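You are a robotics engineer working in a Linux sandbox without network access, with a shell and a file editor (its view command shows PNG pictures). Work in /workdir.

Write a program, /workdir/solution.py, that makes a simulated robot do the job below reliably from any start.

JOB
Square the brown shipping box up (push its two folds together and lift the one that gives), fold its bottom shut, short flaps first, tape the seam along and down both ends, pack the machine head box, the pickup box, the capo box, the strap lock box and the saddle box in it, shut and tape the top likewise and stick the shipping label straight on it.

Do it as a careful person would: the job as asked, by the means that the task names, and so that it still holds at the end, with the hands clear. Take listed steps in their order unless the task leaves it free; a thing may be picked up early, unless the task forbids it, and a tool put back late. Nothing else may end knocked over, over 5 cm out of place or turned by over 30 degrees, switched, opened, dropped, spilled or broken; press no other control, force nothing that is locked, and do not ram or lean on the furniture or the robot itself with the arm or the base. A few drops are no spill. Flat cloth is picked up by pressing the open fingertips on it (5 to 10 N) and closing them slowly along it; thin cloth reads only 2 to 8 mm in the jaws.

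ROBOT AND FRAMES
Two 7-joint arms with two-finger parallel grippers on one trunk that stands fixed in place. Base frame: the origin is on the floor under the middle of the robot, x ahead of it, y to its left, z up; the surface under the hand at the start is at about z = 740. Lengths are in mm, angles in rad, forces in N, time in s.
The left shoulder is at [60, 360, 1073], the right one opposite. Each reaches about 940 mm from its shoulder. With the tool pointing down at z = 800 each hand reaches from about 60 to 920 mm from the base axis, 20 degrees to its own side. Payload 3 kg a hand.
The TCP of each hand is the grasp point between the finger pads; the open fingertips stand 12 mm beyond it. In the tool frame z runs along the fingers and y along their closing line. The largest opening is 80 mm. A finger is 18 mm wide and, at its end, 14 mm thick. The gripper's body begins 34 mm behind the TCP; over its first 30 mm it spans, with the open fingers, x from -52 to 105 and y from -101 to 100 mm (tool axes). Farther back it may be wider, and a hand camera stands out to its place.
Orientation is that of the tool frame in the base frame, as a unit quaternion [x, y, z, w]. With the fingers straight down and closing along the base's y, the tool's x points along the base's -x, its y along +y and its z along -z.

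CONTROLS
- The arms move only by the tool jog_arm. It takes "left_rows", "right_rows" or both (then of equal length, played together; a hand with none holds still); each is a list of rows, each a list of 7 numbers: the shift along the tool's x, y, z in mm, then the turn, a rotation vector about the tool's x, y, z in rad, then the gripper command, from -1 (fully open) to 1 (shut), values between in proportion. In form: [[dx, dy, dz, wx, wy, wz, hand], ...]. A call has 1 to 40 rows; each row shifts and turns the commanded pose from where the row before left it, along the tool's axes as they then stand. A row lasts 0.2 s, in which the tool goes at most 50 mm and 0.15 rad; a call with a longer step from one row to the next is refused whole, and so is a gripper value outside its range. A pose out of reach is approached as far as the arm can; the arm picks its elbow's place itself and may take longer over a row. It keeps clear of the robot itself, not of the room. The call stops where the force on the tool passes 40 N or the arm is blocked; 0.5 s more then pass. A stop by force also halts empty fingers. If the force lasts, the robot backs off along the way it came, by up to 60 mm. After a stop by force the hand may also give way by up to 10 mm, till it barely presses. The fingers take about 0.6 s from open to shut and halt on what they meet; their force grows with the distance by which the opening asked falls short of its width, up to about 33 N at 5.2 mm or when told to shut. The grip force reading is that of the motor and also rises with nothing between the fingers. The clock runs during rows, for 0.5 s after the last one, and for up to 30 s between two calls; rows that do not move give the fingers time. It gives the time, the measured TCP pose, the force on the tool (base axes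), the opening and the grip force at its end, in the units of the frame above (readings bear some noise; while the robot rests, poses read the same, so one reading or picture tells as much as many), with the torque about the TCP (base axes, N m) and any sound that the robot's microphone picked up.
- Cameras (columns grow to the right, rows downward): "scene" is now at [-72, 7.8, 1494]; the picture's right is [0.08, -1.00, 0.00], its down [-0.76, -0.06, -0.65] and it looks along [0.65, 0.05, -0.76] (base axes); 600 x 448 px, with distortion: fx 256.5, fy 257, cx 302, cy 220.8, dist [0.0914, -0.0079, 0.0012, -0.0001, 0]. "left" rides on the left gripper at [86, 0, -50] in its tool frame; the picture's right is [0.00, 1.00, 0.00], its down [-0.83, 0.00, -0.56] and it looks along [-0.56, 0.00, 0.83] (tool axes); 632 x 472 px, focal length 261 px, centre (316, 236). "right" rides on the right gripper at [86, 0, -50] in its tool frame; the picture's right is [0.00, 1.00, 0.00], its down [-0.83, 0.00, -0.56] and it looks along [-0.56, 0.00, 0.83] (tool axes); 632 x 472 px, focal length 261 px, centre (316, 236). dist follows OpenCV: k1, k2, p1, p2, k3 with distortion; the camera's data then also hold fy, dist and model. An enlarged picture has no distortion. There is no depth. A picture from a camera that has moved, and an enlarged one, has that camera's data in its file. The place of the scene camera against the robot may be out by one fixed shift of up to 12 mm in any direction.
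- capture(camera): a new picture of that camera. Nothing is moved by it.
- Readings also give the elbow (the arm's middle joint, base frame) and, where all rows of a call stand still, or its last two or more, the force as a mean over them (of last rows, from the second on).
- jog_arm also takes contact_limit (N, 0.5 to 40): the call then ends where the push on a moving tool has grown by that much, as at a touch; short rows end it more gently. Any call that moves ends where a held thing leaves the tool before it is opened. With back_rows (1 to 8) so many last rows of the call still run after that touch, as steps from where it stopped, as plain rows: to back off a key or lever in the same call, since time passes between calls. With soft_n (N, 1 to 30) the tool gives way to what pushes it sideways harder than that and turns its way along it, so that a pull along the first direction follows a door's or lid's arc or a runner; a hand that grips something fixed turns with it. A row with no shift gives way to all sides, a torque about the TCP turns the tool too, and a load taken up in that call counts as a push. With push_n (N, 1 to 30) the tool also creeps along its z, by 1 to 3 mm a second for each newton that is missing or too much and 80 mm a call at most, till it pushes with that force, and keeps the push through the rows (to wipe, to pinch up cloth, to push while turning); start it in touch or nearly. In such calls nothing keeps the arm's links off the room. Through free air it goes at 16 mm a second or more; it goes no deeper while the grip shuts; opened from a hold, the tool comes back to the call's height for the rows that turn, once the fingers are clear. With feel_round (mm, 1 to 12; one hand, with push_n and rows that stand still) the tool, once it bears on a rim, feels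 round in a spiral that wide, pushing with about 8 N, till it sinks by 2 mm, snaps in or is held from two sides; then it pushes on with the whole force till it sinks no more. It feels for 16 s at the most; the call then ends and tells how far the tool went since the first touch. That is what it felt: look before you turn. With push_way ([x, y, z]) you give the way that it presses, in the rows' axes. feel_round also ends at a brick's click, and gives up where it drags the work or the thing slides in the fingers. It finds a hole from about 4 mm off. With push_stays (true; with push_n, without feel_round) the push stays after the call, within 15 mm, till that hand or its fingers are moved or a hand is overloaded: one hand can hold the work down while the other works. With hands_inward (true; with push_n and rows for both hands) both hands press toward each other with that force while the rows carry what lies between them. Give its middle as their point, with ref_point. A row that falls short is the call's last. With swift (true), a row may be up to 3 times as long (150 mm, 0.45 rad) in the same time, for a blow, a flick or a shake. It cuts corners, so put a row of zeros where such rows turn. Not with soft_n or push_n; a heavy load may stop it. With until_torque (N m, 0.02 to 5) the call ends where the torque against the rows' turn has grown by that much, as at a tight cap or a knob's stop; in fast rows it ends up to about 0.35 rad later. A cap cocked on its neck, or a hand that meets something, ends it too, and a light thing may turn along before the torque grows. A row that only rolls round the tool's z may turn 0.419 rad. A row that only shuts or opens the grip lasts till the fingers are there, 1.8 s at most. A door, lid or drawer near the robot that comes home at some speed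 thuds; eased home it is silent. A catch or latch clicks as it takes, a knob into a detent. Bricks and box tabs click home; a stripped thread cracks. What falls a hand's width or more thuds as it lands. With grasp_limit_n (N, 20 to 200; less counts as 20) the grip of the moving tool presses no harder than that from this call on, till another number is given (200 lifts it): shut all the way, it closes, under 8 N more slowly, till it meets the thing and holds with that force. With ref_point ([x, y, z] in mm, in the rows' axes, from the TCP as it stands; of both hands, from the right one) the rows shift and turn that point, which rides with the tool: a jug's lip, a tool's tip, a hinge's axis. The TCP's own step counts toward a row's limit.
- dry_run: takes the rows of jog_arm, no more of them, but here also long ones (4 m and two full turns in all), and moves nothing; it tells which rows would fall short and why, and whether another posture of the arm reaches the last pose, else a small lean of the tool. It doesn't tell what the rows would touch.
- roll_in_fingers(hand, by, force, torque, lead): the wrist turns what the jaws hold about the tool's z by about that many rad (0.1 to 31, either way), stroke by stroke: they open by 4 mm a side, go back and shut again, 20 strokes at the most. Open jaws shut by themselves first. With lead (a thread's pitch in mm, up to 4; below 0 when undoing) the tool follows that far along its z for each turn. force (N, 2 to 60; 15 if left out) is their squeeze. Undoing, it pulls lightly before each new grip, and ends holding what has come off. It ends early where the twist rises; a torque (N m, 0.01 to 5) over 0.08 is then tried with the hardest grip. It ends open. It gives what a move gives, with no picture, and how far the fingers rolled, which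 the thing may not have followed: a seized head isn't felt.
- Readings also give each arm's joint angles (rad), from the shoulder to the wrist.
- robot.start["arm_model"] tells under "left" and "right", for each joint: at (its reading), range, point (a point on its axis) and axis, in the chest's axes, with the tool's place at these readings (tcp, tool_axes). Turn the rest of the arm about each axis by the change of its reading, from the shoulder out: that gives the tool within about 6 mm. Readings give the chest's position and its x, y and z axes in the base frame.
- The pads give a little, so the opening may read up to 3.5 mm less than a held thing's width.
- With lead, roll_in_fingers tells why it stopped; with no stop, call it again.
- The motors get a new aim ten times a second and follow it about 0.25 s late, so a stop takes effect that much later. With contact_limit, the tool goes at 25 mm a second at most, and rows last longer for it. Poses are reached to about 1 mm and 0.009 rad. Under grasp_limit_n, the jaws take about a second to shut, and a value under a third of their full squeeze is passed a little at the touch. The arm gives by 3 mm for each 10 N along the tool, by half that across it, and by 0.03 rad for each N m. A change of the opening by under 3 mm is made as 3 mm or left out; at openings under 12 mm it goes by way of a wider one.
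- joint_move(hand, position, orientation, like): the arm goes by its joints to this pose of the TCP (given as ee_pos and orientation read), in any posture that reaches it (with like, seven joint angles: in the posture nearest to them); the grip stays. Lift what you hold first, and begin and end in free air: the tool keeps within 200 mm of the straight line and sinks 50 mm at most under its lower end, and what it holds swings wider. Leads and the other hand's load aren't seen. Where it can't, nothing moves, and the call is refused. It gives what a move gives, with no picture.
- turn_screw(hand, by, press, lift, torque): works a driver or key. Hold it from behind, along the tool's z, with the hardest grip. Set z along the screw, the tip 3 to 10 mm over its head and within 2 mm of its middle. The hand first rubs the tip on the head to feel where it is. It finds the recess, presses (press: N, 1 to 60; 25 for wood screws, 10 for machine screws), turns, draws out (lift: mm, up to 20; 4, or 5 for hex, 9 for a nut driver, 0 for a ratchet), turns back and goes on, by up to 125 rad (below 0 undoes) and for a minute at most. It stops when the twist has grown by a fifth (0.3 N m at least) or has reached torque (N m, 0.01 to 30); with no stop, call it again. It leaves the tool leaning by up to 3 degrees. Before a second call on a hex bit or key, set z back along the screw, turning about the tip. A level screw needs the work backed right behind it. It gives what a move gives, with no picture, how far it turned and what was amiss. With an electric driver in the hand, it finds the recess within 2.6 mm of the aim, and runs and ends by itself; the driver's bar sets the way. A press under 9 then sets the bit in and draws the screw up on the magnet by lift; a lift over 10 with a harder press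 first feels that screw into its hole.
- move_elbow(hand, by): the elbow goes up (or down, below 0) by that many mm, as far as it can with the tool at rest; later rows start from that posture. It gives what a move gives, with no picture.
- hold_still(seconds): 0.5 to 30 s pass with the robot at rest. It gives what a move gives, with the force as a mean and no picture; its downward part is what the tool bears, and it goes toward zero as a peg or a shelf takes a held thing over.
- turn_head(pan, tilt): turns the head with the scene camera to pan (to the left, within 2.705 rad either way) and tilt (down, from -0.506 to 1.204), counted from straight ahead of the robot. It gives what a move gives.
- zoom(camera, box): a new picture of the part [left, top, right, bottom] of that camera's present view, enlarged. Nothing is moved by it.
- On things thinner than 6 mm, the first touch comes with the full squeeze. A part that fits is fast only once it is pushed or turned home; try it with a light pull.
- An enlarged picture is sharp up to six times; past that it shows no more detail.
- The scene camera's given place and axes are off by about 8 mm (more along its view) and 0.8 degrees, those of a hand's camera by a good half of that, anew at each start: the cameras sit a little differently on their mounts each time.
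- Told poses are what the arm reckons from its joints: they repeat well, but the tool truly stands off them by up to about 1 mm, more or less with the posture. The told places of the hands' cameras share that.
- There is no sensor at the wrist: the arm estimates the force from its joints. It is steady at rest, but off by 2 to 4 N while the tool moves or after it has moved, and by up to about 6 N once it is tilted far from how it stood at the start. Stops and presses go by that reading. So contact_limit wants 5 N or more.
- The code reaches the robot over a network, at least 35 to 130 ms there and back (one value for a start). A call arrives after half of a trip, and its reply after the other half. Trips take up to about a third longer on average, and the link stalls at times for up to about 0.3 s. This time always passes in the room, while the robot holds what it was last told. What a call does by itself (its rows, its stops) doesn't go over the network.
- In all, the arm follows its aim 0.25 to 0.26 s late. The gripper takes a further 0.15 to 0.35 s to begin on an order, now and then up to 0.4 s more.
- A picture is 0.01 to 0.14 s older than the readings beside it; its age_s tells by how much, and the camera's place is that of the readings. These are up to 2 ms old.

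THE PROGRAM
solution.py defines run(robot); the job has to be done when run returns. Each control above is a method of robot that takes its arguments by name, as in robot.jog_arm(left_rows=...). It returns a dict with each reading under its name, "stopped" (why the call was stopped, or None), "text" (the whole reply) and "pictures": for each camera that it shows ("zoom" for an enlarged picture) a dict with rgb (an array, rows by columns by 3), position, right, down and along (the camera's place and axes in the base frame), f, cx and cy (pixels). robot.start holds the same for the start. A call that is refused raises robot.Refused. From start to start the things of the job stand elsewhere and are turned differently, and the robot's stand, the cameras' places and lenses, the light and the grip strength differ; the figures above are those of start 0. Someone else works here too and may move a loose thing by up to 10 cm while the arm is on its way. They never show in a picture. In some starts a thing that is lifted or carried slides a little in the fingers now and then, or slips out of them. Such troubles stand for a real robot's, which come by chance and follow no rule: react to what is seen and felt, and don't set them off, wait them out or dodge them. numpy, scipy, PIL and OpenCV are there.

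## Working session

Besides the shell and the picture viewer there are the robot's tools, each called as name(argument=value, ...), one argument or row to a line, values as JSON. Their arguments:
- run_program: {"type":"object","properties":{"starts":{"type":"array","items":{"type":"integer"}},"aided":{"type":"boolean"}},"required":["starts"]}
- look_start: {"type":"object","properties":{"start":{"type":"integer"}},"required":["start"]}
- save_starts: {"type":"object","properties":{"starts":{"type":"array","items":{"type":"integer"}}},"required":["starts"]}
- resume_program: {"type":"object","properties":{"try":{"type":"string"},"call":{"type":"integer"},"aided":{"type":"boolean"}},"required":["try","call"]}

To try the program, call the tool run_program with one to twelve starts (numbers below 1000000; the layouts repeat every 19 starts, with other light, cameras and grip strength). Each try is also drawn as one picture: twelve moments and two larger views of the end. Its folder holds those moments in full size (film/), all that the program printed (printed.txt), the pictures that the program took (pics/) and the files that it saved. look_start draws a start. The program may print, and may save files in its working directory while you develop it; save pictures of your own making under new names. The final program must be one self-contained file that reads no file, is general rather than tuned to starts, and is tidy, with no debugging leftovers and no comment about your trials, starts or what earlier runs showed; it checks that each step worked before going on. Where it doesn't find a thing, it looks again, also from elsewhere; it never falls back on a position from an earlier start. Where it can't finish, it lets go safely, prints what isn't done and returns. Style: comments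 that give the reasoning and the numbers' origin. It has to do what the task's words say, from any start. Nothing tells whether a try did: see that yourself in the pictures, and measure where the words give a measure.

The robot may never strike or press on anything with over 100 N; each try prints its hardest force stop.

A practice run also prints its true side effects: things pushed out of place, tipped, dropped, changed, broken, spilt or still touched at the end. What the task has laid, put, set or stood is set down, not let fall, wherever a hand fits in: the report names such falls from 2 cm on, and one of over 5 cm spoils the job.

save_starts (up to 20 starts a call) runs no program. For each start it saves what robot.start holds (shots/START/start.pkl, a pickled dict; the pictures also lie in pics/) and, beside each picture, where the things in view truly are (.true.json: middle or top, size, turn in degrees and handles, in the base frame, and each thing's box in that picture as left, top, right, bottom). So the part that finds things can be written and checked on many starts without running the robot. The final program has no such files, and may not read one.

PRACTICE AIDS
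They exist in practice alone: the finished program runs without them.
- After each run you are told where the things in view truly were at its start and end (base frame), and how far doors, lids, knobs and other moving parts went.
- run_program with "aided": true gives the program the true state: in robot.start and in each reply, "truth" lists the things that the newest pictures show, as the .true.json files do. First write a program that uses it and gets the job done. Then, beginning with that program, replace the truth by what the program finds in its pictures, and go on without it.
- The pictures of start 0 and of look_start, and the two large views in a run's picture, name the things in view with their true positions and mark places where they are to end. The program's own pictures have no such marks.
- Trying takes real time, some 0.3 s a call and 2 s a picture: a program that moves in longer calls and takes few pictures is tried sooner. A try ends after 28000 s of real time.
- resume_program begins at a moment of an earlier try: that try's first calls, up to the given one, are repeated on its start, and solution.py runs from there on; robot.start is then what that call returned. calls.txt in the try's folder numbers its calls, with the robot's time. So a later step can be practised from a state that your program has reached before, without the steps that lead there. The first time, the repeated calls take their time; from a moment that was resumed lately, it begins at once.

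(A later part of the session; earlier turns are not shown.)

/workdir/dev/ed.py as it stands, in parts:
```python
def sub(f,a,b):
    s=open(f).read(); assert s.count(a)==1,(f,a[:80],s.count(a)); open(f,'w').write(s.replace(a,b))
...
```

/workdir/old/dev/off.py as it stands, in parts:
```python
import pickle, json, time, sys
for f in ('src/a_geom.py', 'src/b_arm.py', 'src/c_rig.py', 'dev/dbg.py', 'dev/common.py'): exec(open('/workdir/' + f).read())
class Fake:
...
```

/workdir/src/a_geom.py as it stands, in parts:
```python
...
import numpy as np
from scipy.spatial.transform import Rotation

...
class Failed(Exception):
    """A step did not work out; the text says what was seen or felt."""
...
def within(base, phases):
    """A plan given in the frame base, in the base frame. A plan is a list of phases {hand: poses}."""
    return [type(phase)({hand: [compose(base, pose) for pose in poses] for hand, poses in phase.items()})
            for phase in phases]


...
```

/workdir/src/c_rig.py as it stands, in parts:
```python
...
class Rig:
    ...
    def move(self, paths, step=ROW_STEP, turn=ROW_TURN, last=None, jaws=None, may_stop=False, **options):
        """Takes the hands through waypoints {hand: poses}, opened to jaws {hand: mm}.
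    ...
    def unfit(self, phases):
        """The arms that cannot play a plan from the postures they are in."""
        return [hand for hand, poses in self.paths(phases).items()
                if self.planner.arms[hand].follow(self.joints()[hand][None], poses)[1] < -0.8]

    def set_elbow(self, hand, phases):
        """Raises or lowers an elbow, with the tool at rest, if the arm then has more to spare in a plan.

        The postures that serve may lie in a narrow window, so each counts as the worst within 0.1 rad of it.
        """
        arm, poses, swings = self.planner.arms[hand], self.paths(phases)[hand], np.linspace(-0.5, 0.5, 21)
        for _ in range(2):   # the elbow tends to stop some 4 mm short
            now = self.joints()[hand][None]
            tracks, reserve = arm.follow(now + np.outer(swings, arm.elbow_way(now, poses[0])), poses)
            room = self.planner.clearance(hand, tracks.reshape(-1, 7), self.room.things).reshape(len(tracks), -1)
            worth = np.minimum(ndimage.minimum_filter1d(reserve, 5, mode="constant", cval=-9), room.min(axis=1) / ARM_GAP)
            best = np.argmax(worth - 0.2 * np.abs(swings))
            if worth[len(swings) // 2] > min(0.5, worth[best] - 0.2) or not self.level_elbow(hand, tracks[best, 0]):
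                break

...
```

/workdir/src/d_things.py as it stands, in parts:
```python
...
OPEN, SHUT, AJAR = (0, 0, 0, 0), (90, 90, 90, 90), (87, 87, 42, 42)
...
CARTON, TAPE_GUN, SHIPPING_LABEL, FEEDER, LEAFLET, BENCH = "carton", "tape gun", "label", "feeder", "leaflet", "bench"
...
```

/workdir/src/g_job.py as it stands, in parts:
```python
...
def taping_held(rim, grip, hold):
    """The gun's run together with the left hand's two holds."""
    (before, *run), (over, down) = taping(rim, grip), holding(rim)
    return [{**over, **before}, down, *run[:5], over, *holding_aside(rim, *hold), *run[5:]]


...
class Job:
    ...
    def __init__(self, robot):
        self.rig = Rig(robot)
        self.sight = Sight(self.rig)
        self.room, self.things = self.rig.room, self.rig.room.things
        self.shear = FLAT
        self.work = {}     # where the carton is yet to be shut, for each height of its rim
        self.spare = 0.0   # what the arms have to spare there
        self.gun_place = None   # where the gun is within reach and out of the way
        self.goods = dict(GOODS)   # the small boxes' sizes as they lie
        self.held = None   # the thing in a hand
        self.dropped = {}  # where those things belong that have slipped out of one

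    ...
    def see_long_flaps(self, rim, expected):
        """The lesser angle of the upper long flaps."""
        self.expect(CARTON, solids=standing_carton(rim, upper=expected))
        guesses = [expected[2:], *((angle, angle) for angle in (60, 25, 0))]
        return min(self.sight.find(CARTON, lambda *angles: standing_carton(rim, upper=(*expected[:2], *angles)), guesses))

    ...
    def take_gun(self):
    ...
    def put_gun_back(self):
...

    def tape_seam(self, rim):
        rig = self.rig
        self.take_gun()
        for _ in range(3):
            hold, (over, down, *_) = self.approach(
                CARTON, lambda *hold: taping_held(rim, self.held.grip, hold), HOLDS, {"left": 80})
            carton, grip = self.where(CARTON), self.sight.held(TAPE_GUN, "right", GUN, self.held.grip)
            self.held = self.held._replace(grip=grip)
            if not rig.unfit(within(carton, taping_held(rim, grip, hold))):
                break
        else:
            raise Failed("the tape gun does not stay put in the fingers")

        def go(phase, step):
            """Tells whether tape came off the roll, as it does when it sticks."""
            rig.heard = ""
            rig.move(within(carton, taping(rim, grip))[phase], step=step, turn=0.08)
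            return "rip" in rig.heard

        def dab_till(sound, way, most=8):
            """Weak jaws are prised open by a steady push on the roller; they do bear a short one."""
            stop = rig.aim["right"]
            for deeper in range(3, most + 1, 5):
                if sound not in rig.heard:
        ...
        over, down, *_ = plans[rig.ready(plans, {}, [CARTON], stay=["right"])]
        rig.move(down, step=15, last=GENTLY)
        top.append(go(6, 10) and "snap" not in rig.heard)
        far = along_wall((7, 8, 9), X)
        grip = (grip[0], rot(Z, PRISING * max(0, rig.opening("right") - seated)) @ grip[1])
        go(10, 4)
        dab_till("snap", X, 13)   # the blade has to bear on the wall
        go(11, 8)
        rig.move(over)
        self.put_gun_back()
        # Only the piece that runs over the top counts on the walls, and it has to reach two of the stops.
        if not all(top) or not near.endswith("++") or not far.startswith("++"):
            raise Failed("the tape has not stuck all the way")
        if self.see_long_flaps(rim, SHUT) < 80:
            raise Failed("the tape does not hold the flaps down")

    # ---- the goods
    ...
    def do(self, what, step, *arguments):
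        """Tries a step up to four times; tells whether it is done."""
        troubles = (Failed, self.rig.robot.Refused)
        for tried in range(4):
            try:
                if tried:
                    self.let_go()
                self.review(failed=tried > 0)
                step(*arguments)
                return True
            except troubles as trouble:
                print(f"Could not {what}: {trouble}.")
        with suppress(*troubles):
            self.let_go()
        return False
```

```bash
cd /workdir; cat src/e_sight.py
```

```text
# ---------------------------------------------------------------- seeing
# A thing is found roughly by its colours; then its model's outline is drawn onto the edges in the pictures.

# Each colour as log(red / blue), log(green / the two) and log brightness, less those of the bench's mat.
# That takes out each camera's cast and exposure. Brightness counts little, because of shadows.
COLOURS = {"mat": [(0, 0, -0.2)], "brown": [(0.87, 0.03, -0.3)], "orange": [(1.48, 0.15, -0.1)],
           "yellow": [(1.48, 0.36, 0), (1.04, 0.22, -0.6)], "red": [(1.4, -0.44, -0.3), (1.1, -0.4, -1.0)],
           "green": [(0.16, 0.34, -0.7)], "blue": [(-0.48, 0, -0.7)], "purple": [(0.09, -0.36, -0.3), (0, -0.27, -1.0)],
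           "white": [(0.38, 0, 0.45)], "grey": [(0.4, -0.02, -0.4)], "black": [(0.17, -0.03, -1.1), (0.24, -0.02, -0.5)]}
COLOUR_WEIGHTS = np.float32([16, 32, 4])

# How far a thing may be off in x, y, z (mm) and about them (degrees): on the bench, and between the pads.
ON_BENCH, IN_HAND = (15, 15, 0, 0, 0, 6), (6, 0, 6, 0, 6, 0)
CAMERA_ERRORS = {"scene": (11, 11, 14, 0.8, 0.8, 0.8), **{hand: (4, 4, 6, 0.5, 0.5, 0.5) for hand in HANDS}}
# By how much, in mm, a camera's picture may still be off once its error is known.
CAMERA_PLAY = {"scene": 2.5, **dict.fromkeys(HANDS, 0.8)}
# The share of a thing's outline that has to be found, and that at which the search for it ends.
SEEN, SURE = 0.5, 0.8
STRAY = 120.0   # how far someone else may have moved a thing, with a margin


def camera_pose(picture):
    axes = np.column_stack([picture["right"], picture["down"], picture["along"]])
    return np.array(picture["position"], float), Rotation.from_matrix(axes).as_matrix()


def nudged(pose, by):
    return compose(pose, (by[:3], Rotation.from_rotvec(by[3:6], degrees=True).as_matrix()))


def tints(rgb):
    red, green, blue = np.moveaxis(np.log(rgb + 8.0), -1, 0)
    return np.stack([red - blue, green - (red + blue) / 2, (red + green + blue) / 3], axis=-1)


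class Unknown:
    """Values that a fit varies, with what is expected of them; a spread of 0 holds one fixed."""

    def __init__(self, values, spreads):
        self.expected, self.spreads = np.array(values, float), np.array(spreads, float)
        self.values = self.expected.copy()


class Model(Unknown):
    """A thing in a fit: how far it is off a pose, and the angles that its shape is made from."""

    def __init__(self, name, pose, shape, angles=(), free=ON_BENCH):
        super().__init__([0] * 6 + [*angles], [*free] + [15] * len(angles))
        self.name, self.start, self.shape = name, pose, shape
        self.shown = self.matched = 0.0   # how much of its outline should show, and how much was found there

    def pose(self):
        return nudged(self.start, self.values)

    def solids(self):
        return self.shape(*self.values[6:])

    def share(self):
        return self.matched / (self.shown + 20)


class View:
    """A picture without distortion, with its colours told apart and the arms' balls at that moment."""

    def __init__(self, camera, picture, error, mat, balls):
        self.camera, self.told, self.error, self.balls = camera, camera_pose(picture), error, balls
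        self.f, self.centre = picture["f"], np.array([picture["cx"], picture["cy"]]) - 0.5
        self.rgb = cv2.GaussianBlur(picture["rgb"].astype(np.float32), (0, 0), 0.8)
        self.size = np.array(self.rgb.shape[1::-1])
        found = (tints(self.rgb) - mat).astype(np.float32)
        like = [sum(np.exp(-np.sqrt((found - tint) ** 2 @ COLOUR_WEIGHTS ** 2)) for tint in np.float32(shades))
                for shades in COLOURS.values()]
        self.maps = dict(zip(COLOURS, np.uint8(like / np.sum(like, axis=0) * 255 + 0.5)))

    def pose(self):
        return nudged(self.told, self.error.values)

    def pixels(self, points):
        points = local(self.pose(), points)
        return self.centre + self.f * points[..., :2] / np.maximum(points[..., 2:], 1e-3)

    def map(self, colour):
        """How surely each pixel has one of the colours named."""
        return sum(self.maps[word].astype(np.float32) for word in colour.split()) / 255

    @staticmethod
    def read(image, pixels):
        return cv2.remap(image, pixels.astype(np.float32), None, cv2.INTER_LINEAR)

    def shows(self, points):
        """Whether points are in the picture and not behind an arm."""
        eye, axes = self.pose()
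        depth = np.linalg.norm(points - eye, axis=1, keepdims=True)
        pixels, centres, radii = self.pixels(points), self.balls[:, :3] - eye, self.balls[:, 3]
        along = (points - eye) / depth @ centres.T
        nearest = np.clip(along, 0, depth - 10)
        return (np.all((pixels > 6) & (pixels < self.size - 7), axis=1) & ((points - eye) @ axes[:, 2] > 20)
                & np.all(nearest * (nearest - 2 * along) + (centres ** 2).sum(axis=1) > radii ** 2, axis=1))

    def outline(self, solids, others, spacing):
        """Points at which the solids should show against another colour.

        For each: its part, its place in that, its pixel, the outward normal, the mm of a pixel, the edge's direction.
        """
        parts = [(k, *solid.edges(spacing)) for k, solid in enumerate(solids) if not solid.vague]
        part = np.concatenate([[k] * len(own) for k, own, _ in parts]).astype(int)
        own = np.vstack([own / solids[k].half for k, own, _ in parts])
        points = np.vstack([place(solids[k].pose, own) for k, own, _ in parts])
        along = np.vstack([along @ solids[k].pose[1].T for k, _, along in parts])
        eye, axes = self.pose()
        depth = np.linalg.norm(points - eye, axis=1)
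        rays = (points - eye) / depth[:, None]
        across = np.cross(rays, along)
        sine = np.linalg.norm(across, axis=1)
        across /= sine[:, None] + 1e-9
        pixels, scale = self.pixels(points), (points - eye) @ axes[:, 2] / self.f
        # Just inside the edge the part itself has to be met first, and for a few pixels outside nothing like it.
        everything = solids + others
        words = [set((solid.colour or "").split()) for solid in everything]
        alike = np.array([[bool(a & b) for b in words] + [False] for a in words[:len(solids)]])
        sides, usable = np.zeros(len(part)), self.shows(points) & (sine > 0.35)
        for side in (-1, 1):
            good = usable.copy()
            for offset in (-0.3, 0.3, 1 + 3 * scale):
                ways = rays + side * (offset / depth)[:, None] * across
                reach = np.array([solid.hits(eye, ways) for solid in everything] + [np.full(len(part), 9e3)])
                first = reach.argmin(axis=0)
                good &= (first == part if np.all(offset < 0)
                         else ~alike[part, first] & (reach.min(axis=0) > depth - 3 - 2 * offset))
            sides[good] = side
        run = self.pixels(points + along) - pixels
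        normals = run[:, ::-1] * [1, -1] / (np.linalg.norm(run, axis=1, keepdims=True) + 1e-9)
        normals *= np.sign(((self.pixels(points + sides[:, None] * across) - pixels) * normals).sum(1))[:, None]
        return [values[sides != 0] for values in (part, own, pixels, normals, scale, along @ axes)]

    def steps_along(self, colour, pixels, normals, reach):
        """Where, within reach pixels along the normals, the colour ends: the offsets, and whether it clearly does."""
        offsets = np.arange(-math.ceil(reach.max()) - 5, math.ceil(reach.max()) + 6)
        lines = pixels[:, None] + offsets[:, None] * normals[:, None]
        sums = np.cumsum(self.read(self.map(colour), lines), axis=1)
        drop = (2 * sums[:, 4:-4] - sums[:, :-8] - sums[:, 8:]) / 4
        offsets = offsets[4:-4] + 0.5
        drop *= np.all((lines > 0) & (lines < self.size - 1), axis=2)[:, 8:] * (np.abs(offsets) <= reach[:, None] + 1)
        best = (drop * (1 - 0.3 * np.abs(offsets) / (reach[:, None] + 1))).argmax(axis=1)
        found = offsets[best]
        # The edge itself lies where the colours of its two sides are mixed half and half.
        for _ in range(2):
            line = self.read(self.rgb, pixels[:, None] + (found[:, None] + steps(-3, 3, 0.5))[..., None] * normals[:, None])
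            rise = np.diff(line, axis=1)
            rise = np.maximum((rise * (line[:, -1] - line[:, 0])[:, None]).sum(axis=2), 1e-3) ** 2
            found = found + rise @ steps(-2.75, 2.75, 0.5) / rise.sum(axis=1)
        return found, drop[np.arange(len(best)), best] > 0.4


def fit(views, models, things, reaches, cameras=()):
    """Draws the models onto the edges in the views, seeking them within less and less mm.

    The cameras' errors given are varied too.
    """
    unknowns = [(u, i) for u in (*models, *cameras) for i in np.flatnonzero(u.spreads)]
    for reach in reaches:
        placed = {name: moved(solids, pose) for name, (pose, solids) in things.items()}
        placed.update({model.name: moved(model.solids(), model.pose()) for model in models})
        rows, first = [], 0
        for m, model in enumerate(models):
            solids = placed[model.name]
            others = [s for name, parts in placed.items() if name != model.name for s in parts if s.colour]
            spacing = np.clip(np.ptp(corners(ORIGIN, solids), axis=0).max() / 25, 6, 30)
            for v, view in enumerate(views):
                part, own, pixels, normals, scale, along = view.outline(solids, others, spacing)
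                for colour in {solids[k].colour for k in part}:
                    k = np.array([solids[k].colour == colour for k in part])
                    off, clear = view.steps_along(colour, pixels[k], normals[k], np.clip(reach / scale[k], 3, 60))
                    # Each edge found puts its point on a plane through the camera.
                    planes = np.cross(np.insert(pixels[k] + off[:, None] * normals[k] - view.centre, 2, view.f, axis=1), along[k])
                    planes /= np.linalg.norm(planes, axis=1, keepdims=True)
                    rows.append(np.column_stack([[[m, v, spacing]] * k.sum(), first + part[k], clear, scale[k], own[k], planes]))
            first += len(solids)
        rows = np.vstack(rows + [np.zeros((0, 12))])
        m, v, _, part, clear = rows[:, :5].T.astype(int)

        def misses():
            parts = [compose(model.pose(), (s.pose[0], s.pose[1] * s.half)) for model in models for s in model.solids()]
            (p, R), (eye, axes) = ([np.array(x)[k] for x in zip(*poses)]
                                   for poses, k in ((parts, part), ([view.pose() for view in views], v)))
            return np.einsum("na,nab,nb->n", p + np.einsum("nab,nb->na", R, rows[:, 6:9]) - eye, axes, rows[:, 9:])

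        miss, slopes = misses(), []
        for u, i in unknowns:   # in units of the spreads
            u.values[i] += 0.01 * u.spreads[i]
            slopes.append((misses() - miss) / 0.01)
            u.values[i] -= 0.01 * u.spreads[i]
        slopes, change = np.array(slopes).T, np.zeros(len(unknowns))
        off = np.array([(u.values[i] - u.expected[i]) / u.spreads[i] for u, i in unknowns])
        # An edge is good to half a pixel and half a mm, and errs alike over some 40 mm.
        error = np.hypot(0.5, 0.5 * rows[:, 5])
        for tolerance in (reach, reach / 2, *[reach / 4] * 5):
            weights = clear * rows[:, 2] / 40 / error ** 2 / (1 + (miss + slopes @ change) ** 2 / (tolerance ** 2 + error ** 2)) ** 2
            change = -np.linalg.solve(slopes.T * weights @ slopes + np.eye(len(off)), slopes.T @ (weights * miss) + off)
        for (u, i), by in zip(unknowns, change):
            u.values[i] += by * u.spreads[i]
    good = rows[:, 2] * clear * (np.abs(miss + slopes @ change) < 3 * error)
    for k, model in enumerate(models):
        model.shown, model.matched = rows[m == k, 2].sum(), good[m == k].sum()


def likely_poses(views, solids, points, yaws, others=()):
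    """The upright poses at those points in which the solids best fill their colours, three that lie apart.

    What the other solids cover in the pictures does not count, and a second colour only close to the first.
    """
    scores = np.zeros((len(yaws), len(points)))
    for view in views:
        free = np.ones(view.rgb.shape[:2], np.float32)
        for solid in others:
            hull = np.clip(view.pixels(solid.corners), -3000, 3000).astype(np.int32)
            cv2.fillConvexPoly(free, cv2.convexHull(hull), 0)
        near = np.ones([1 + 2 * int(15 * view.f / np.linalg.norm(points.mean(axis=0) - view.told[0]))] * 2)
        for solid in solids:
            first = view.map(solid.colour.split()[0])
            image = np.minimum(view.map(solid.colour), cv2.dilate(cv2.blur(first, (3, 3)), near))
            image = cv2.GaussianBlur(free * (0.3 * first + 0.7 * image), (0, 0), 1.5)
            # Points over its broadest face, the upper one if it lies flat.
            own = grid(np.zeros(3), *((0.95, 0.22) if solid.half.max() > 200 else (0.85, 0.43 if len(solids) < 6 else 0.85)))
            own = own / np.maximum(np.linalg.norm(own, axis=1, keepdims=True) * solid.round / 0.85, 1) + Z
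            own = place(solid.pose, np.roll(own, (2 if solid.round else np.argmin(solid.half)) + 1, axis=1) * solid.half)
            for other in solids:   # not those that lie under a part of another colour
                own = own[(other.gaps(own + 0.7 * Z) > 0.7) | (other.colour == solid.colour)]
            for k, yaw in enumerate(yaws):
                scores[k] += view.read(image, view.pixels(points[:, None] + own @ rot(Z, yaw).T)).mean(axis=1)
    poses = []
    for _ in range(3):
        k, i = np.unravel_index(scores.argmax(), scores.shape)
        poses.append(spot(points[i], yaws[k]))
        scores[np.ix_(np.abs(wrap(yaws - yaws[k])) < 25, np.linalg.norm(points - points[i], axis=1) < 30)] = -1
    return poses


def viewing(hand, mount, point, yaw, distance, tilt):
    """The hand's camera looking at a point from a distance, tilted from straight down towards a heading."""
    camera = rot(Z, yaw) @ rot(Y, 34 - tilt) @ frame(-Z, -X) @ mount[1]   # it looks 34 degrees off the fingers
    return [{hand: [compose((point - distance * camera[:, 2], camera), inverse(mount))]}]


class Sight:
    """Finds the things and keeps the room's record of them true. The head is never turned."""

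    def __init__(self, rig):
        self.rig, self.things = rig, rig.room.things
        self.lenses = rig.robot.start["pictures"]
        self.mounts = {hand: compose(inverse(rig.pose(hand)), camera_pose(self.lenses[hand])) for hand in HANDS}
        self.errors = {camera: Unknown([0] * 6, spreads) for camera, spreads in CAMERA_ERRORS.items()}
        self.mats = {}

    def picture(self, camera, points):
        """A camera's picture, enlarged to hold the points; None if they are not in its view."""
        lens = self.lenses[camera]
        pose = camera_pose(lens) if camera == "scene" else compose(self.rig.pose(camera), self.mounts[camera])
        points = local(nudged(pose, self.errors[camera].values), points)
        rays = points[points[:, 2] > 10, :2] / points[points[:, 2] > 10, 2:]
        if camera == "scene":
            rays = rays * (1 + lens["dist"][0] * (rays ** 2).sum(axis=1, keepdims=True))
        size = np.array(lens["rgb"].shape[1::-1], float)
        pixels = rays * lens["f"] + [lens["cx"], lens["cy"]]
        if np.all((pixels > 0) & (pixels < size), axis=1).sum() < 0.2 * len(points):
            return None
        low, high = np.clip(pixels, 0, size).min(axis=0), np.clip(pixels, 0, size).max(axis=0)
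        half = size / 2 * np.clip(((high - low) / size).max() * 1.15 + 0.04, 1 / 6, 1)
        middle = np.clip((low + high) / 2, half, size - half)
        box = [int(v) for v in (*(middle - half), *(middle + half))]
        return self.rig.robot.zoom(camera=camera, box=box)["pictures"]["zoom"]

    def views(self, points, cameras=None):
        """The views of those cameras that have the points before them."""
        found = []
        for camera in cameras or self.mats:
            picture = self.picture(camera, points)
            if picture is None:
                continue
            if camera not in self.mats:   # a camera's first picture is a wide one, with the mat as its bluest part
                tint = tints(cv2.blur(picture["rgb"].astype(np.float32), (5, 5))).reshape(-1, 3)
                bluest = np.median(tint[tint[:, 0] <= np.percentile(tint[:, 0], 15)], axis=0)
                self.mats[camera] = np.median(tint[np.abs(tint - bluest)[:, :2].max(axis=1) < 0.07], axis=0)
            balls = []
            for hand, q in self.rig.joints().items():
                centres, radii, link = self.rig.planner.arms[hand].balls(q[None], loaded=False)
                balls.append(np.column_stack([centres[0], radii])[(link == 8) | (hand != camera)])
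            found.append(View(camera, picture, self.errors[camera], self.mats[camera], np.vstack(balls)))
        return found

    def round_about(self, name, cameras=None):
        """Views of a thing's noted place and of all that it may have been moved to."""
        return self.views(np.vstack([corners(*self.things[name]) + 90 * way for way in (X, -X, Y, -Y)]), cameras)

    def over_bench(self, cameras=None):
        return self.views(self.on_mat(), cameras)

    def on_mat(self):
        points = grid(np.zeros(3), MAT_HALF[1], 10)
        return place(self.things[BENCH][0], points[np.abs(points[:, 0]) < MAT_HALF[0]])

    def sweep(self, views, name, points):
        """A thing's likely poses with its middle over one of the points."""
        (_, R), solids = self.things[name]
        hull = corners(ORIGIN, solids)
        centred = spot(-np.array([*hull.mean(axis=0)[:2], hull[:, 2].min()]))
        others = [solid for other, (pose, parts) in self.things.items() if other != name
                  for solid in moved(parts, pose) if solid.colour not in (None, "mat")]
        yaws = heading(R[:, 0]) + steps(-THINGS[name][1], THINGS[name][1], 7.5)
        own = [solid for solid in moved(solids, centred) if solid.colour]
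        return [compose(pose, centred) for pose in likely_poses(views, own, points, yaws, others)]

    def fit(self, views, model, reaches):
        """Fits one model, with each view given its camera's play."""
        for view in views:
            view.error = Unknown(view.error.values, [CAMERA_PLAY[view.camera]] * 3 + [0] * 3)
        fit(views, [model], self.things, reaches, [view.error for view in views])
        for view in views:
            view.error = self.errors[view.camera]

    def look(self, name, shape=None, guesses=((),), cameras=None):
        """Looks at a thing, and round about if it is not at its noted place. Notes and gives its fit, or gives None.

        With a shape, the angles that this is made from are measured too, starting from each of the guesses.
        """
        pose, solids = self.things[name]
        views, hull, models = self.round_about(name, cameras), corners(pose, solids), []
        reach = np.clip(np.ptp(hull, axis=0).max() / 12, 16, 32)

        def attempt(pose, angles):
            if not any(model.share() > SURE for model in models):
                models.append(Model(name, pose, shape or (lambda: solids), angles))
                self.fit(views, models[-1], (reach, reach / 2, 5, 3))

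        for angles in guesses:
            attempt(pose, angles)
        best = max(models, key=Model.share)
        if best.share() < SURE:
            for other in self.sweep(views, name, grid(np.array([*hull.mean(axis=0)[:2], hull[:, 2].min()]), STRAY, 8)):
                attempt(other, guesses[0])
            # A thing only counts as moved on a clear sight of it: an arm may just hide its noted place.
            best = max([best] + [model for model in models if model.share() > best.share() + 0.1
                                 and model.share() > 0.6 and model.matched > 150], key=Model.share)
        if best.share() > SEEN:
            best.views, self.things[name] = views, (best.pose(), best.solids())
            return best
        return None

    def scan(self, name, cameras, *form):
        """Looks at the places on the whole bench that are most like a thing; gives its fit or None."""
        noted, found = self.things[name], []
        for pose in self.sweep(self.over_bench(cameras), name, self.on_mat()):
            if not any(model.share() > SURE or apart(pose, model.pose())[0] < 60 for model in found):
                self.things[name] = (pose, noted[1])
                found += filter(None, [self.look(name, *form, cameras=cameras)])
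        best = max(found, key=Model.share, default=None)
        self.things[name] = (best.pose(), best.solids()) if best else noted
        return best

    def face(self, hand, point, yaw):
        """Brings a hand's camera high over a point, looking a little towards a heading."""
        self.rig.ready({(turn, tilt): viewing(hand, self.mounts[hand], point, yaw + turn, 350, tilt)
                        for tilt in (25, 35, 15) for turn in (0, 20, -20, 40, -40)}, {})

    def seek(self, name, *form):
        """Searches for a thing with the head, the arms out of its way, and then with each hand from above."""
        self.rig.park()
        found = self.scan(name, ["scene"], *form)
        for hand, y in zip(HANDS, (250, -150)):
            if not found:
                self.face(hand, np.array([620, y, TABLE + 60]), 0)
                found = self.scan(name, [hand], *form)
        if not found:
            raise Failed(f"the {name} is not to be seen")
        return found

    def find(self, name, *form):
        """Looks at a thing, from elsewhere if need be; gives the angles of its shape."""
        return (self.look(name, *form) or self.seek(name, *form)).values[6:]

    def look_round(self):
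        """Brings the record of the loose things up to date, as far as the head sees them; tells whether one has been moved."""
        before = {name: pose for name, (pose, _) in self.things.items() if name in THINGS and name != CARTON}
        for name in before:
            self.look(name, cameras=["scene"])
        return any(apart(pose, self.things[name][0])[0] > 20 for name, pose in before.items())

    def held(self, name, hand, solids, grip):
        """The hand's pose in the frame of the thing it holds, which may have slid or turned between the pads."""
        tool, own = self.rig.pose(hand), moved(solids, inverse(grip))
        model = Model(name, tool, lambda: own, free=IN_HAND)
        self.fit(self.views(corners(tool, own)), model, (16, 8, 5, 3))
        return compose(grip, compose(inverse(model.pose()), tool)) if model.share() > SEEN else grip

    def survey(self):
        """Finds the bench and all things on it, and works out how each camera truly sits.

        The cameras' told places would be 25 mm off at the bench. Seen by each hand from two sides,
        the flat carton ties all of them to the arms, to about 1 mm.
        """
        rig = self.rig
        rig.park()
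        self.things.clear()
        self.things[BENCH] = (spot((700, 40, TABLE)), MAT)
        views = self.over_bench(["scene"])
        pose = likely_poses(views, MAT[:1], grid(self.things[BENCH][0][0], 240), steps(-24, 24, 3))[0]
        models = [Model(BENCH, pose, lambda: MAT, free=(50, 50, 0, 0, 0, 6))]
        fit(views, models, self.things, (120, 60, 30, 12, 6), [self.errors["scene"]])
        if models[0].share() < SEEN:
            raise Failed("the bench is not to be seen")
        self.things[BENCH] = (models[0].pose(), MAT)
        rig.room.bound(models[0].pose(), MAT_HALF)
        for name, (solids, _) in THINGS.items():
            self.things[name] = (spot(-TABLE * Z, -90), solids)   # out of the way until it is found
            models.append(self.seek(name))
            views += models[-1].views
        folds = place(self.things[CARTON][0], [[30, 0, 0], [370, 0, 0]])
        for hand, point, side in zip(HANDS, folds, (-1, 1)):
            for yaw in (90 * side, -90 * side):
                self.face(hand, point, yaw)
                views += self.over_bench([hand])
        rig.park()
        fit(views, models[1:2], self.things, (35, 20, 10), self.errors.values())
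        for model in models:
            fit(views[:1], [model], self.things, (25, 12))
        fit(views, models, self.things, (8, 4, 3), self.errors.values())
        self.things.update({model.name: (model.pose(), model.solids()) for model in models})
        rig.room.bound(models[0].pose(), MAT_HALF)
        for model in models[1:]:
            if model.share() < SEEN:
                self.find(model.name)
```

```bash
cd /workdir; PYTHONPATH=dev python3 - <<'E'
from ed import *
sub('src/a_geom.py', 'from scipy.spatial.transform', 'from scipy.ndimage import minimum_filter1d\nfrom scipy.spatial.transform')
sub('src/c_rig.py', 'ndimage.minimum_filter1d', 'minimum_filter1d')
sub('src/g_job.py', '''    def tape_seam(self, rim):
        rig = self.rig
        self.take_gun()
        for _ in range(3):''', '''    def tape_seam(self, rim):
        """Tapes the upper end and puts the gun back. A tape that has stuck is not laid again on a second try."""
        if rim not in self.taped or TAPE_GUN in self.dropped:
            self.take_gun()
        if rim not in self.taped:
            self.run_gun(rim)
            self.taped.add(rim)
        if self.held:
            self.put_gun_back()
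        if self.see_long_flaps(rim, SHUT) < 80:
            self.taped.remove(rim)
            raise Failed("the tape does not hold the flaps down")

    def run_gun(self, rim):
        rig = self.rig
        for _ in range(3):''')
sub('src/g_job.py', '''            if not rig.unfit(within(carton, taping_held(rim, grip, hold))):
                break
''', '''            phases = within(carton, taping_held(rim, grip, hold))
            rig.set_elbow("right", phases)   # the wrist passes close by its singular posture at the first edge
            if not rig.unfit(phases):
                break
''')
sub('src/g_job.py', '''        rig.move(over)
        self.put_gun_back()
''', '''        rig.move(over)
''')
sub('src/g_job.py', '''            raise Failed("the tape has not stuck all the way")
        if self.see_long_flaps(rim, SHUT) < 80:
            raise Failed("the tape does not hold the flaps down")
''', '''            raise Failed("the tape has not stuck all the way")
''')
sub('src/g_job.py', '''        self.held = None   # the thing in a hand
''', '''        self.taped = set()   # the ends that are done, by the height of their rims
        self.held = None   # the thing in a hand
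''')
sub('src/g_job.py', '''Tries a step up to four times''', 'Tries a step up to six times')
sub('src/g_job.py', 'for tried in range(4):', 'for tried in range(6):')
E
cat runs/105_start1006/printed.txt; tail -42 runs/105_start1006/calls.txt | tr '\n' ';' | cut -c1-1200; ls runs/105_start1006/pics | tail -5; cat dev/own.py; cat dev/peel_base.py; cat src/d_things.py | sed -n 1,108p
```

```text
Could not pack the machine head box: stopped (left hand): the held thing left the tool; the commanded pose is now the measured one.
Could not pack the machine head box: stopped (left hand): the held thing left the tool; the commanded pose is now the measured one.
Could not pack the machine head box: the machine head box is not to be seen.
Could not pack the machine head box: the machine head box is not to be seen.
Not done: pack the machine head box, pack the pickup box, pack the capo box, pack the strap lock box, pack the saddle box, fold its top shut, tape its top, lay the label on it, press the label down.
394 687.7 s joint_move;395 689.4 s joint_move;396 689.6 s zoom;397 690.1 s zoom;398 690.7 s zoom;399 691.1 s zoom;400 693.3 s joint_move;401 695.0 s joint_move;402 696.9 s joint_move;403 698.8 s joint_move;404 699.7 s joint_move;405 699.9 s zoom;406 700.4 s zoom;407 700.9 s zoom;408 701.4 s zoom;409 703.5 s hold_still;410 706.0 s joint_move;411 707.8 s joint_move;412 707.9 s zoom;413 708.1 s zoom;414 708.9 s zoom;415 709.5 s zoom;416 710.0 s zoom;417 710.6 s zoom;418 713.5 s joint_move;419 715.2 s joint_move;420 715.3 s zoom;421 715.9 s zoom;422 716.3 s zoom;423 716.9 s zoom;424 719.9 s joint_move;425 721.6 s joint_move;426 724.1 s joint_move;427 726.0 s joint_move;428 727.0 s joint_move;429 727.1 s zoom;430 727.7 s zoom;431 728.2 s zoom;432 728.8 s zoom;433 730.7 s hold_still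;434 733.2 s joint_move;435 735.0 s joint_move;
469_zoom.png
470_zoom.json
470_zoom.png
471_zoom.json
471_zoom.png
"""own.py run_start lo hi: montage of the program's own pictures taken in those calls"""
import sys, glob, cv2, numpy as np, re
d = 'runs/' + sys.argv[1].replace('_', '_start'); lo, hi = int(sys.argv[2]), int(sys.argv[3])
calls = [l.split() for l in open(d + '/calls.txt')]; zooms = [int(c[0]) for c in calls if c[3] == 'zoom']
files = sorted(glob.glob(d + '/pics/*_zoom.png'), key=lambda f: int(re.findall(r'(\d+)_zoom', f)[0]))
print(len(zooms), len(files)); tiles = []
for n, f in zip(zooms[::-1], files[::-1]):
    if lo <= n <= hi:
        t = cv2.resize(cv2.imread(f), (474, 354)); cv2.putText(t, str(n), (5, 20), 0, 0.7, (0, 0, 255), 2); tiles.insert(0, t)
n = 3
while len(tiles) % n: tiles.append(tiles[0] * 0)
cv2.imwrite('/tmp/m.png', np.vstack([np.hstack(tiles[i:i + n]) for i in range(0, len(tiles), n)]))
# experiments on the label, from a moment of a plain run
import PIL.Image
TILES = []
def snap(g, tag, box=(170, 150, 462, 368), cam='right'):
    TRUTH.clear(); r = g.robot.zoom(camera=cam, box=list(box)); t = cv2.resize(np.ascontiguousarray(r['pictures']['zoom']['rgb']), (420, 314))
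    if cam == 'right' and ROT is not None: t = cv2.resize(cv2.rotate(t, ROT), (314, 420))
    cv2.putText(t, tag, (5, 20), 0, 0.6, (255, 0, 0), 2); TILES.append(t)
    l = TRUTH.get('shipping label'); say(tag, 'w%.1f F%s' % (g.opening('right'), g.force('right')), l and (local(L0, l['centre']), l['yaw'], l.get('tilt')))
def sheet(n=4):
    h, w = max(t.shape[0] for t in TILES), max(t.shape[1] for t in TILES)
    T = [np.pad(t, ((0, h - t.shape[0]), (0, w - t.shape[1]), (0, 0))) for t in TILES]
    while len(T) % n: T.append(T[0] * 0)
    PIL.Image.fromarray(np.vstack([np.hstack(T[i:i + n]) for i in range(0, len(T), n)])).save('sheet.png')
def adopt(job):
    g = job.rig; g.reply = g.robot.hold_still(seconds=0.5)
    g.aim = {h: g.pose(h) for h in HANDS}; g.jaws = {h: g.opening(h) for h in HANDS}
    return g
ROT = None
class Done(BaseException): pass
_run = run
def run(robot):
    try: _run(robot)
    except Done: pass
    finally:
        if TILES: sheet()


# ---------------------------------------------------------------- the things and their measures

# The carton, measured in close pictures. Its creases lie on the inner faces. Its frame stands on the
# bench under its middle, x along the seam. The short flaps' creases are one board lower than the long ones'.
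BOARD, FLAP, WALL = 3.6, 86.0, 101.0
HALF_LONG, HALF_SHORT = 115.0, 86.0
BOTTOM_RIM = FLAP + WALL   # height of the long flaps' creases while it stands bottom up, on its top flaps
TOP_RIM = BOARD + WALL     # and once it stands on its shut bottom
# Fold angles of the two short and the two long flaps at one end: upright, taped down, and sprung back.
OPEN, SHUT, AJAR = (0, 0, 0, 0), (90, 90, 90, 90), (87, 87, 42, 42)
FLAT = 2.4                 # the angle between its walls as it lies at first
CARTON, TAPE_GUN, SHIPPING_LABEL, FEEDER, LEAFLET, BENCH = "carton", "tape gun", "label", "feeder", "leaflet", "bench"

# The blue mat on the bench, about its middle. A wall runs along its left edge and one along its back,
# a wooden rim along its front, and loose guitar parts lie to its right.
MAT_HALF = np.array([384.0, 495.0])
MAT = [Solid((0, 0, -0.1), (*MAT_HALF, 0.1), "mat"),
       Solid((-MAT_HALF[0] - 100, 0, -1), (100, 700, 0.5), "brown", vague=True),
       Solid((0, MAT_HALF[1] + 18, 150), (MAT_HALF[0], 10, 150), "white", vague=True),
       Solid((MAT_HALF[0] + 50, 0, 500), (50, 900, 500)), Solid((0, -MAT_HALF[1] - 245, 25), (MAT_HALF[0], 200, 25))]


class SmallBox(namedtuple("SmallBox", "length width height colour")):
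    """One of the boxes to be packed. Its frame lies under its middle, x along its length."""

    def solids(self):
        colour = self.colour + " white grey"   # it has a white label, which is grey in shadow
        return [Solid((0, 0, self.height / 2), np.divide(self[:3], 2), colour)]

    def tipped(self, angle):
        """At 90 it lies on a long side; the sizes in between let a fit find its way from one to the other."""
        change = (self.width - self.height) * angle / 90
        return self._replace(width=self.width - change, height=self.height + change)


# In the order of the task.
GOODS = {"machine head box": SmallBox(110, 50, 38, "green"), "pickup box": SmallBox(96, 48, 36, "blue"),
         "capo box": SmallBox(90, 40, 28, "red"), "strap lock box": SmallBox(70, 42, 30, "yellow"),
         "saddle box": SmallBox(80, 44, 25, "purple")}

# The tape gun lies on its side. Its frame: the middle of the roller, x from the handle to the nose, z up.
ROLLER, GUN_HALF = 12.0, 29.0
BLADE = np.array([-10.5, 25.5, 0.0])
GUN = [Solid((-105.5, 59.5, 0), (54, 54, 24), "orange brown", round=True),
       Solid((-105.5, 59.5, 0), (38, 38, 24.5), "red", round=True),
       Solid((-229.5, 33, 0), (64.3, 9.7, 14.5), "red"),
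       Solid((0, 0, 0), (ROLLER, ROLLER, 25), "black", round=True, vague=True),
       Solid((-85, 30, -22), (85, 35, 7))]

# The label lies on its feeder. Its frame: its middle, x from the end that juts out to the other one.
# It bends at every third of its length, and juts out by a quarter.
LABEL_HALF, STRIP, FEEDER_HEIGHT = np.array([57.0, 46.0]), 38.0, 75.0
LABEL, LOOSE_LABEL = ([Solid((0, 0, 0), (*LABEL_HALF, 0.2), "white"),
                       Solid((30, 0, -FEEDER_HEIGHT / 2 - 1), (53.5, 59, FEEDER_HEIGHT / 2 - 1), "black", vague=loose)]
                      for loose in (False, True))   # once touched, it may have slid along the feeder

# The leaflet is an A3 board that leans back on a prop. Its frame: the middle of its foot, y to the back.
# It is white before a white wall: only its lowest part stands out, against the mat before it and beside it.
LEANING = rot(X, -27)
LEAFLET_BOARD = [Solid(LEANING @ [0, 2, 35], (210, 2, 35), "white", LEANING),
                 Solid(LEANING @ [0, 2, 183.5], (210, 2, 113.5), "white", LEANING, vague=True),
                 Solid(LEANING @ [0, 22, 190], (218, 28, 115), None, LEANING),
                 Solid((0, -14, 0), (210, 8, 0.1), "mat", vague=True),
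                 *[Solid((x, 40, 0), (10, 40, 0.1), "mat", vague=True) for x in (-235, 235)]]


def carton_solids(shear=90.0, upper=OPEN, lower=OPEN):
    """The carton's twelve boards about its middle, z along its walls; shear is the angle between those."""
    across = rot(Z, shear) @ X
    solids = []
    for along, half, to_wall, high, kind in ((across, HALF_SHORT, HALF_LONG * X, WALL / 2 - BOARD, 0),
                                             (X, HALF_LONG, HALF_SHORT * across, WALL / 2, 1)):
        for k, side in enumerate((-1, 1), 2 * kind):
            out = np.cross(Z, along) * side * (1 if kind else -1)
            middle = side * to_wall
            solids.append(Solid(middle + BOARD / 2 * out, (half, BOARD / 2, high), "brown", frame(Z, along)))
            for end, angle in ((1, upper[k]), (-1, lower[k])):
                way = end * cos(angle) * Z - sin(angle) * out
                face = cos(angle) * out + end * sin(angle) * Z
                solids.append(Solid(middle + end * high * Z + FLAP / 2 * way + BOARD / 2 * face,
                                    (half - BOARD, BOARD / 2, FLAP / 2), "brown", frame(way, along)))
    return solids


def moved(solids, pose):
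    return [Solid(place(pose, s.pose[0]), s.half, s.colour, pose[1] @ s.pose[1], s.round, s.vague) for s in solids]


def lying_carton(shear):
    """The carton on a long wall. The frame is under the left fold's middle, x towards the right fold."""
    middle = np.array([HALF_LONG + HALF_SHORT * cos(shear), 0, BOARD + HALF_SHORT * sin(shear)])
    solids = moved(carton_solids(shear), (middle, rot(X, 90)))
    for solid in solids[3:9]:   # the two lower walls, with their flaps, lie in the upper ones' black shadow
        solid.vague = shear < 12
    return solids


def standing_carton(rim, shear=90.0, upper=OPEN):
    """The carton on one end: on its open top flaps, or on its shut bottom."""
    return moved(carton_solids(shear, upper, OPEN if rim == BOTTOM_RIM else SHUT), spot((rim - WALL / 2) * Z))


# What is sought on the bench, the large things first, and by how much each may be turned. The flat
# carton lies with its folds to the left and the right; a small box is the same when turned half round.
THINGS = {CARTON: (lying_carton(FLAT), 45), LEAFLET: (LEAFLET_BOARD, 22), TAPE_GUN: (GUN, 180),
          SHIPPING_LABEL: (LABEL, 180), **{name: (box.solids(), 90) for name, box in GOODS.items()}}
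```

```bash
cd /workdir; python3 dev/own.py 105_1006 412 431
```

```text
196 196
```

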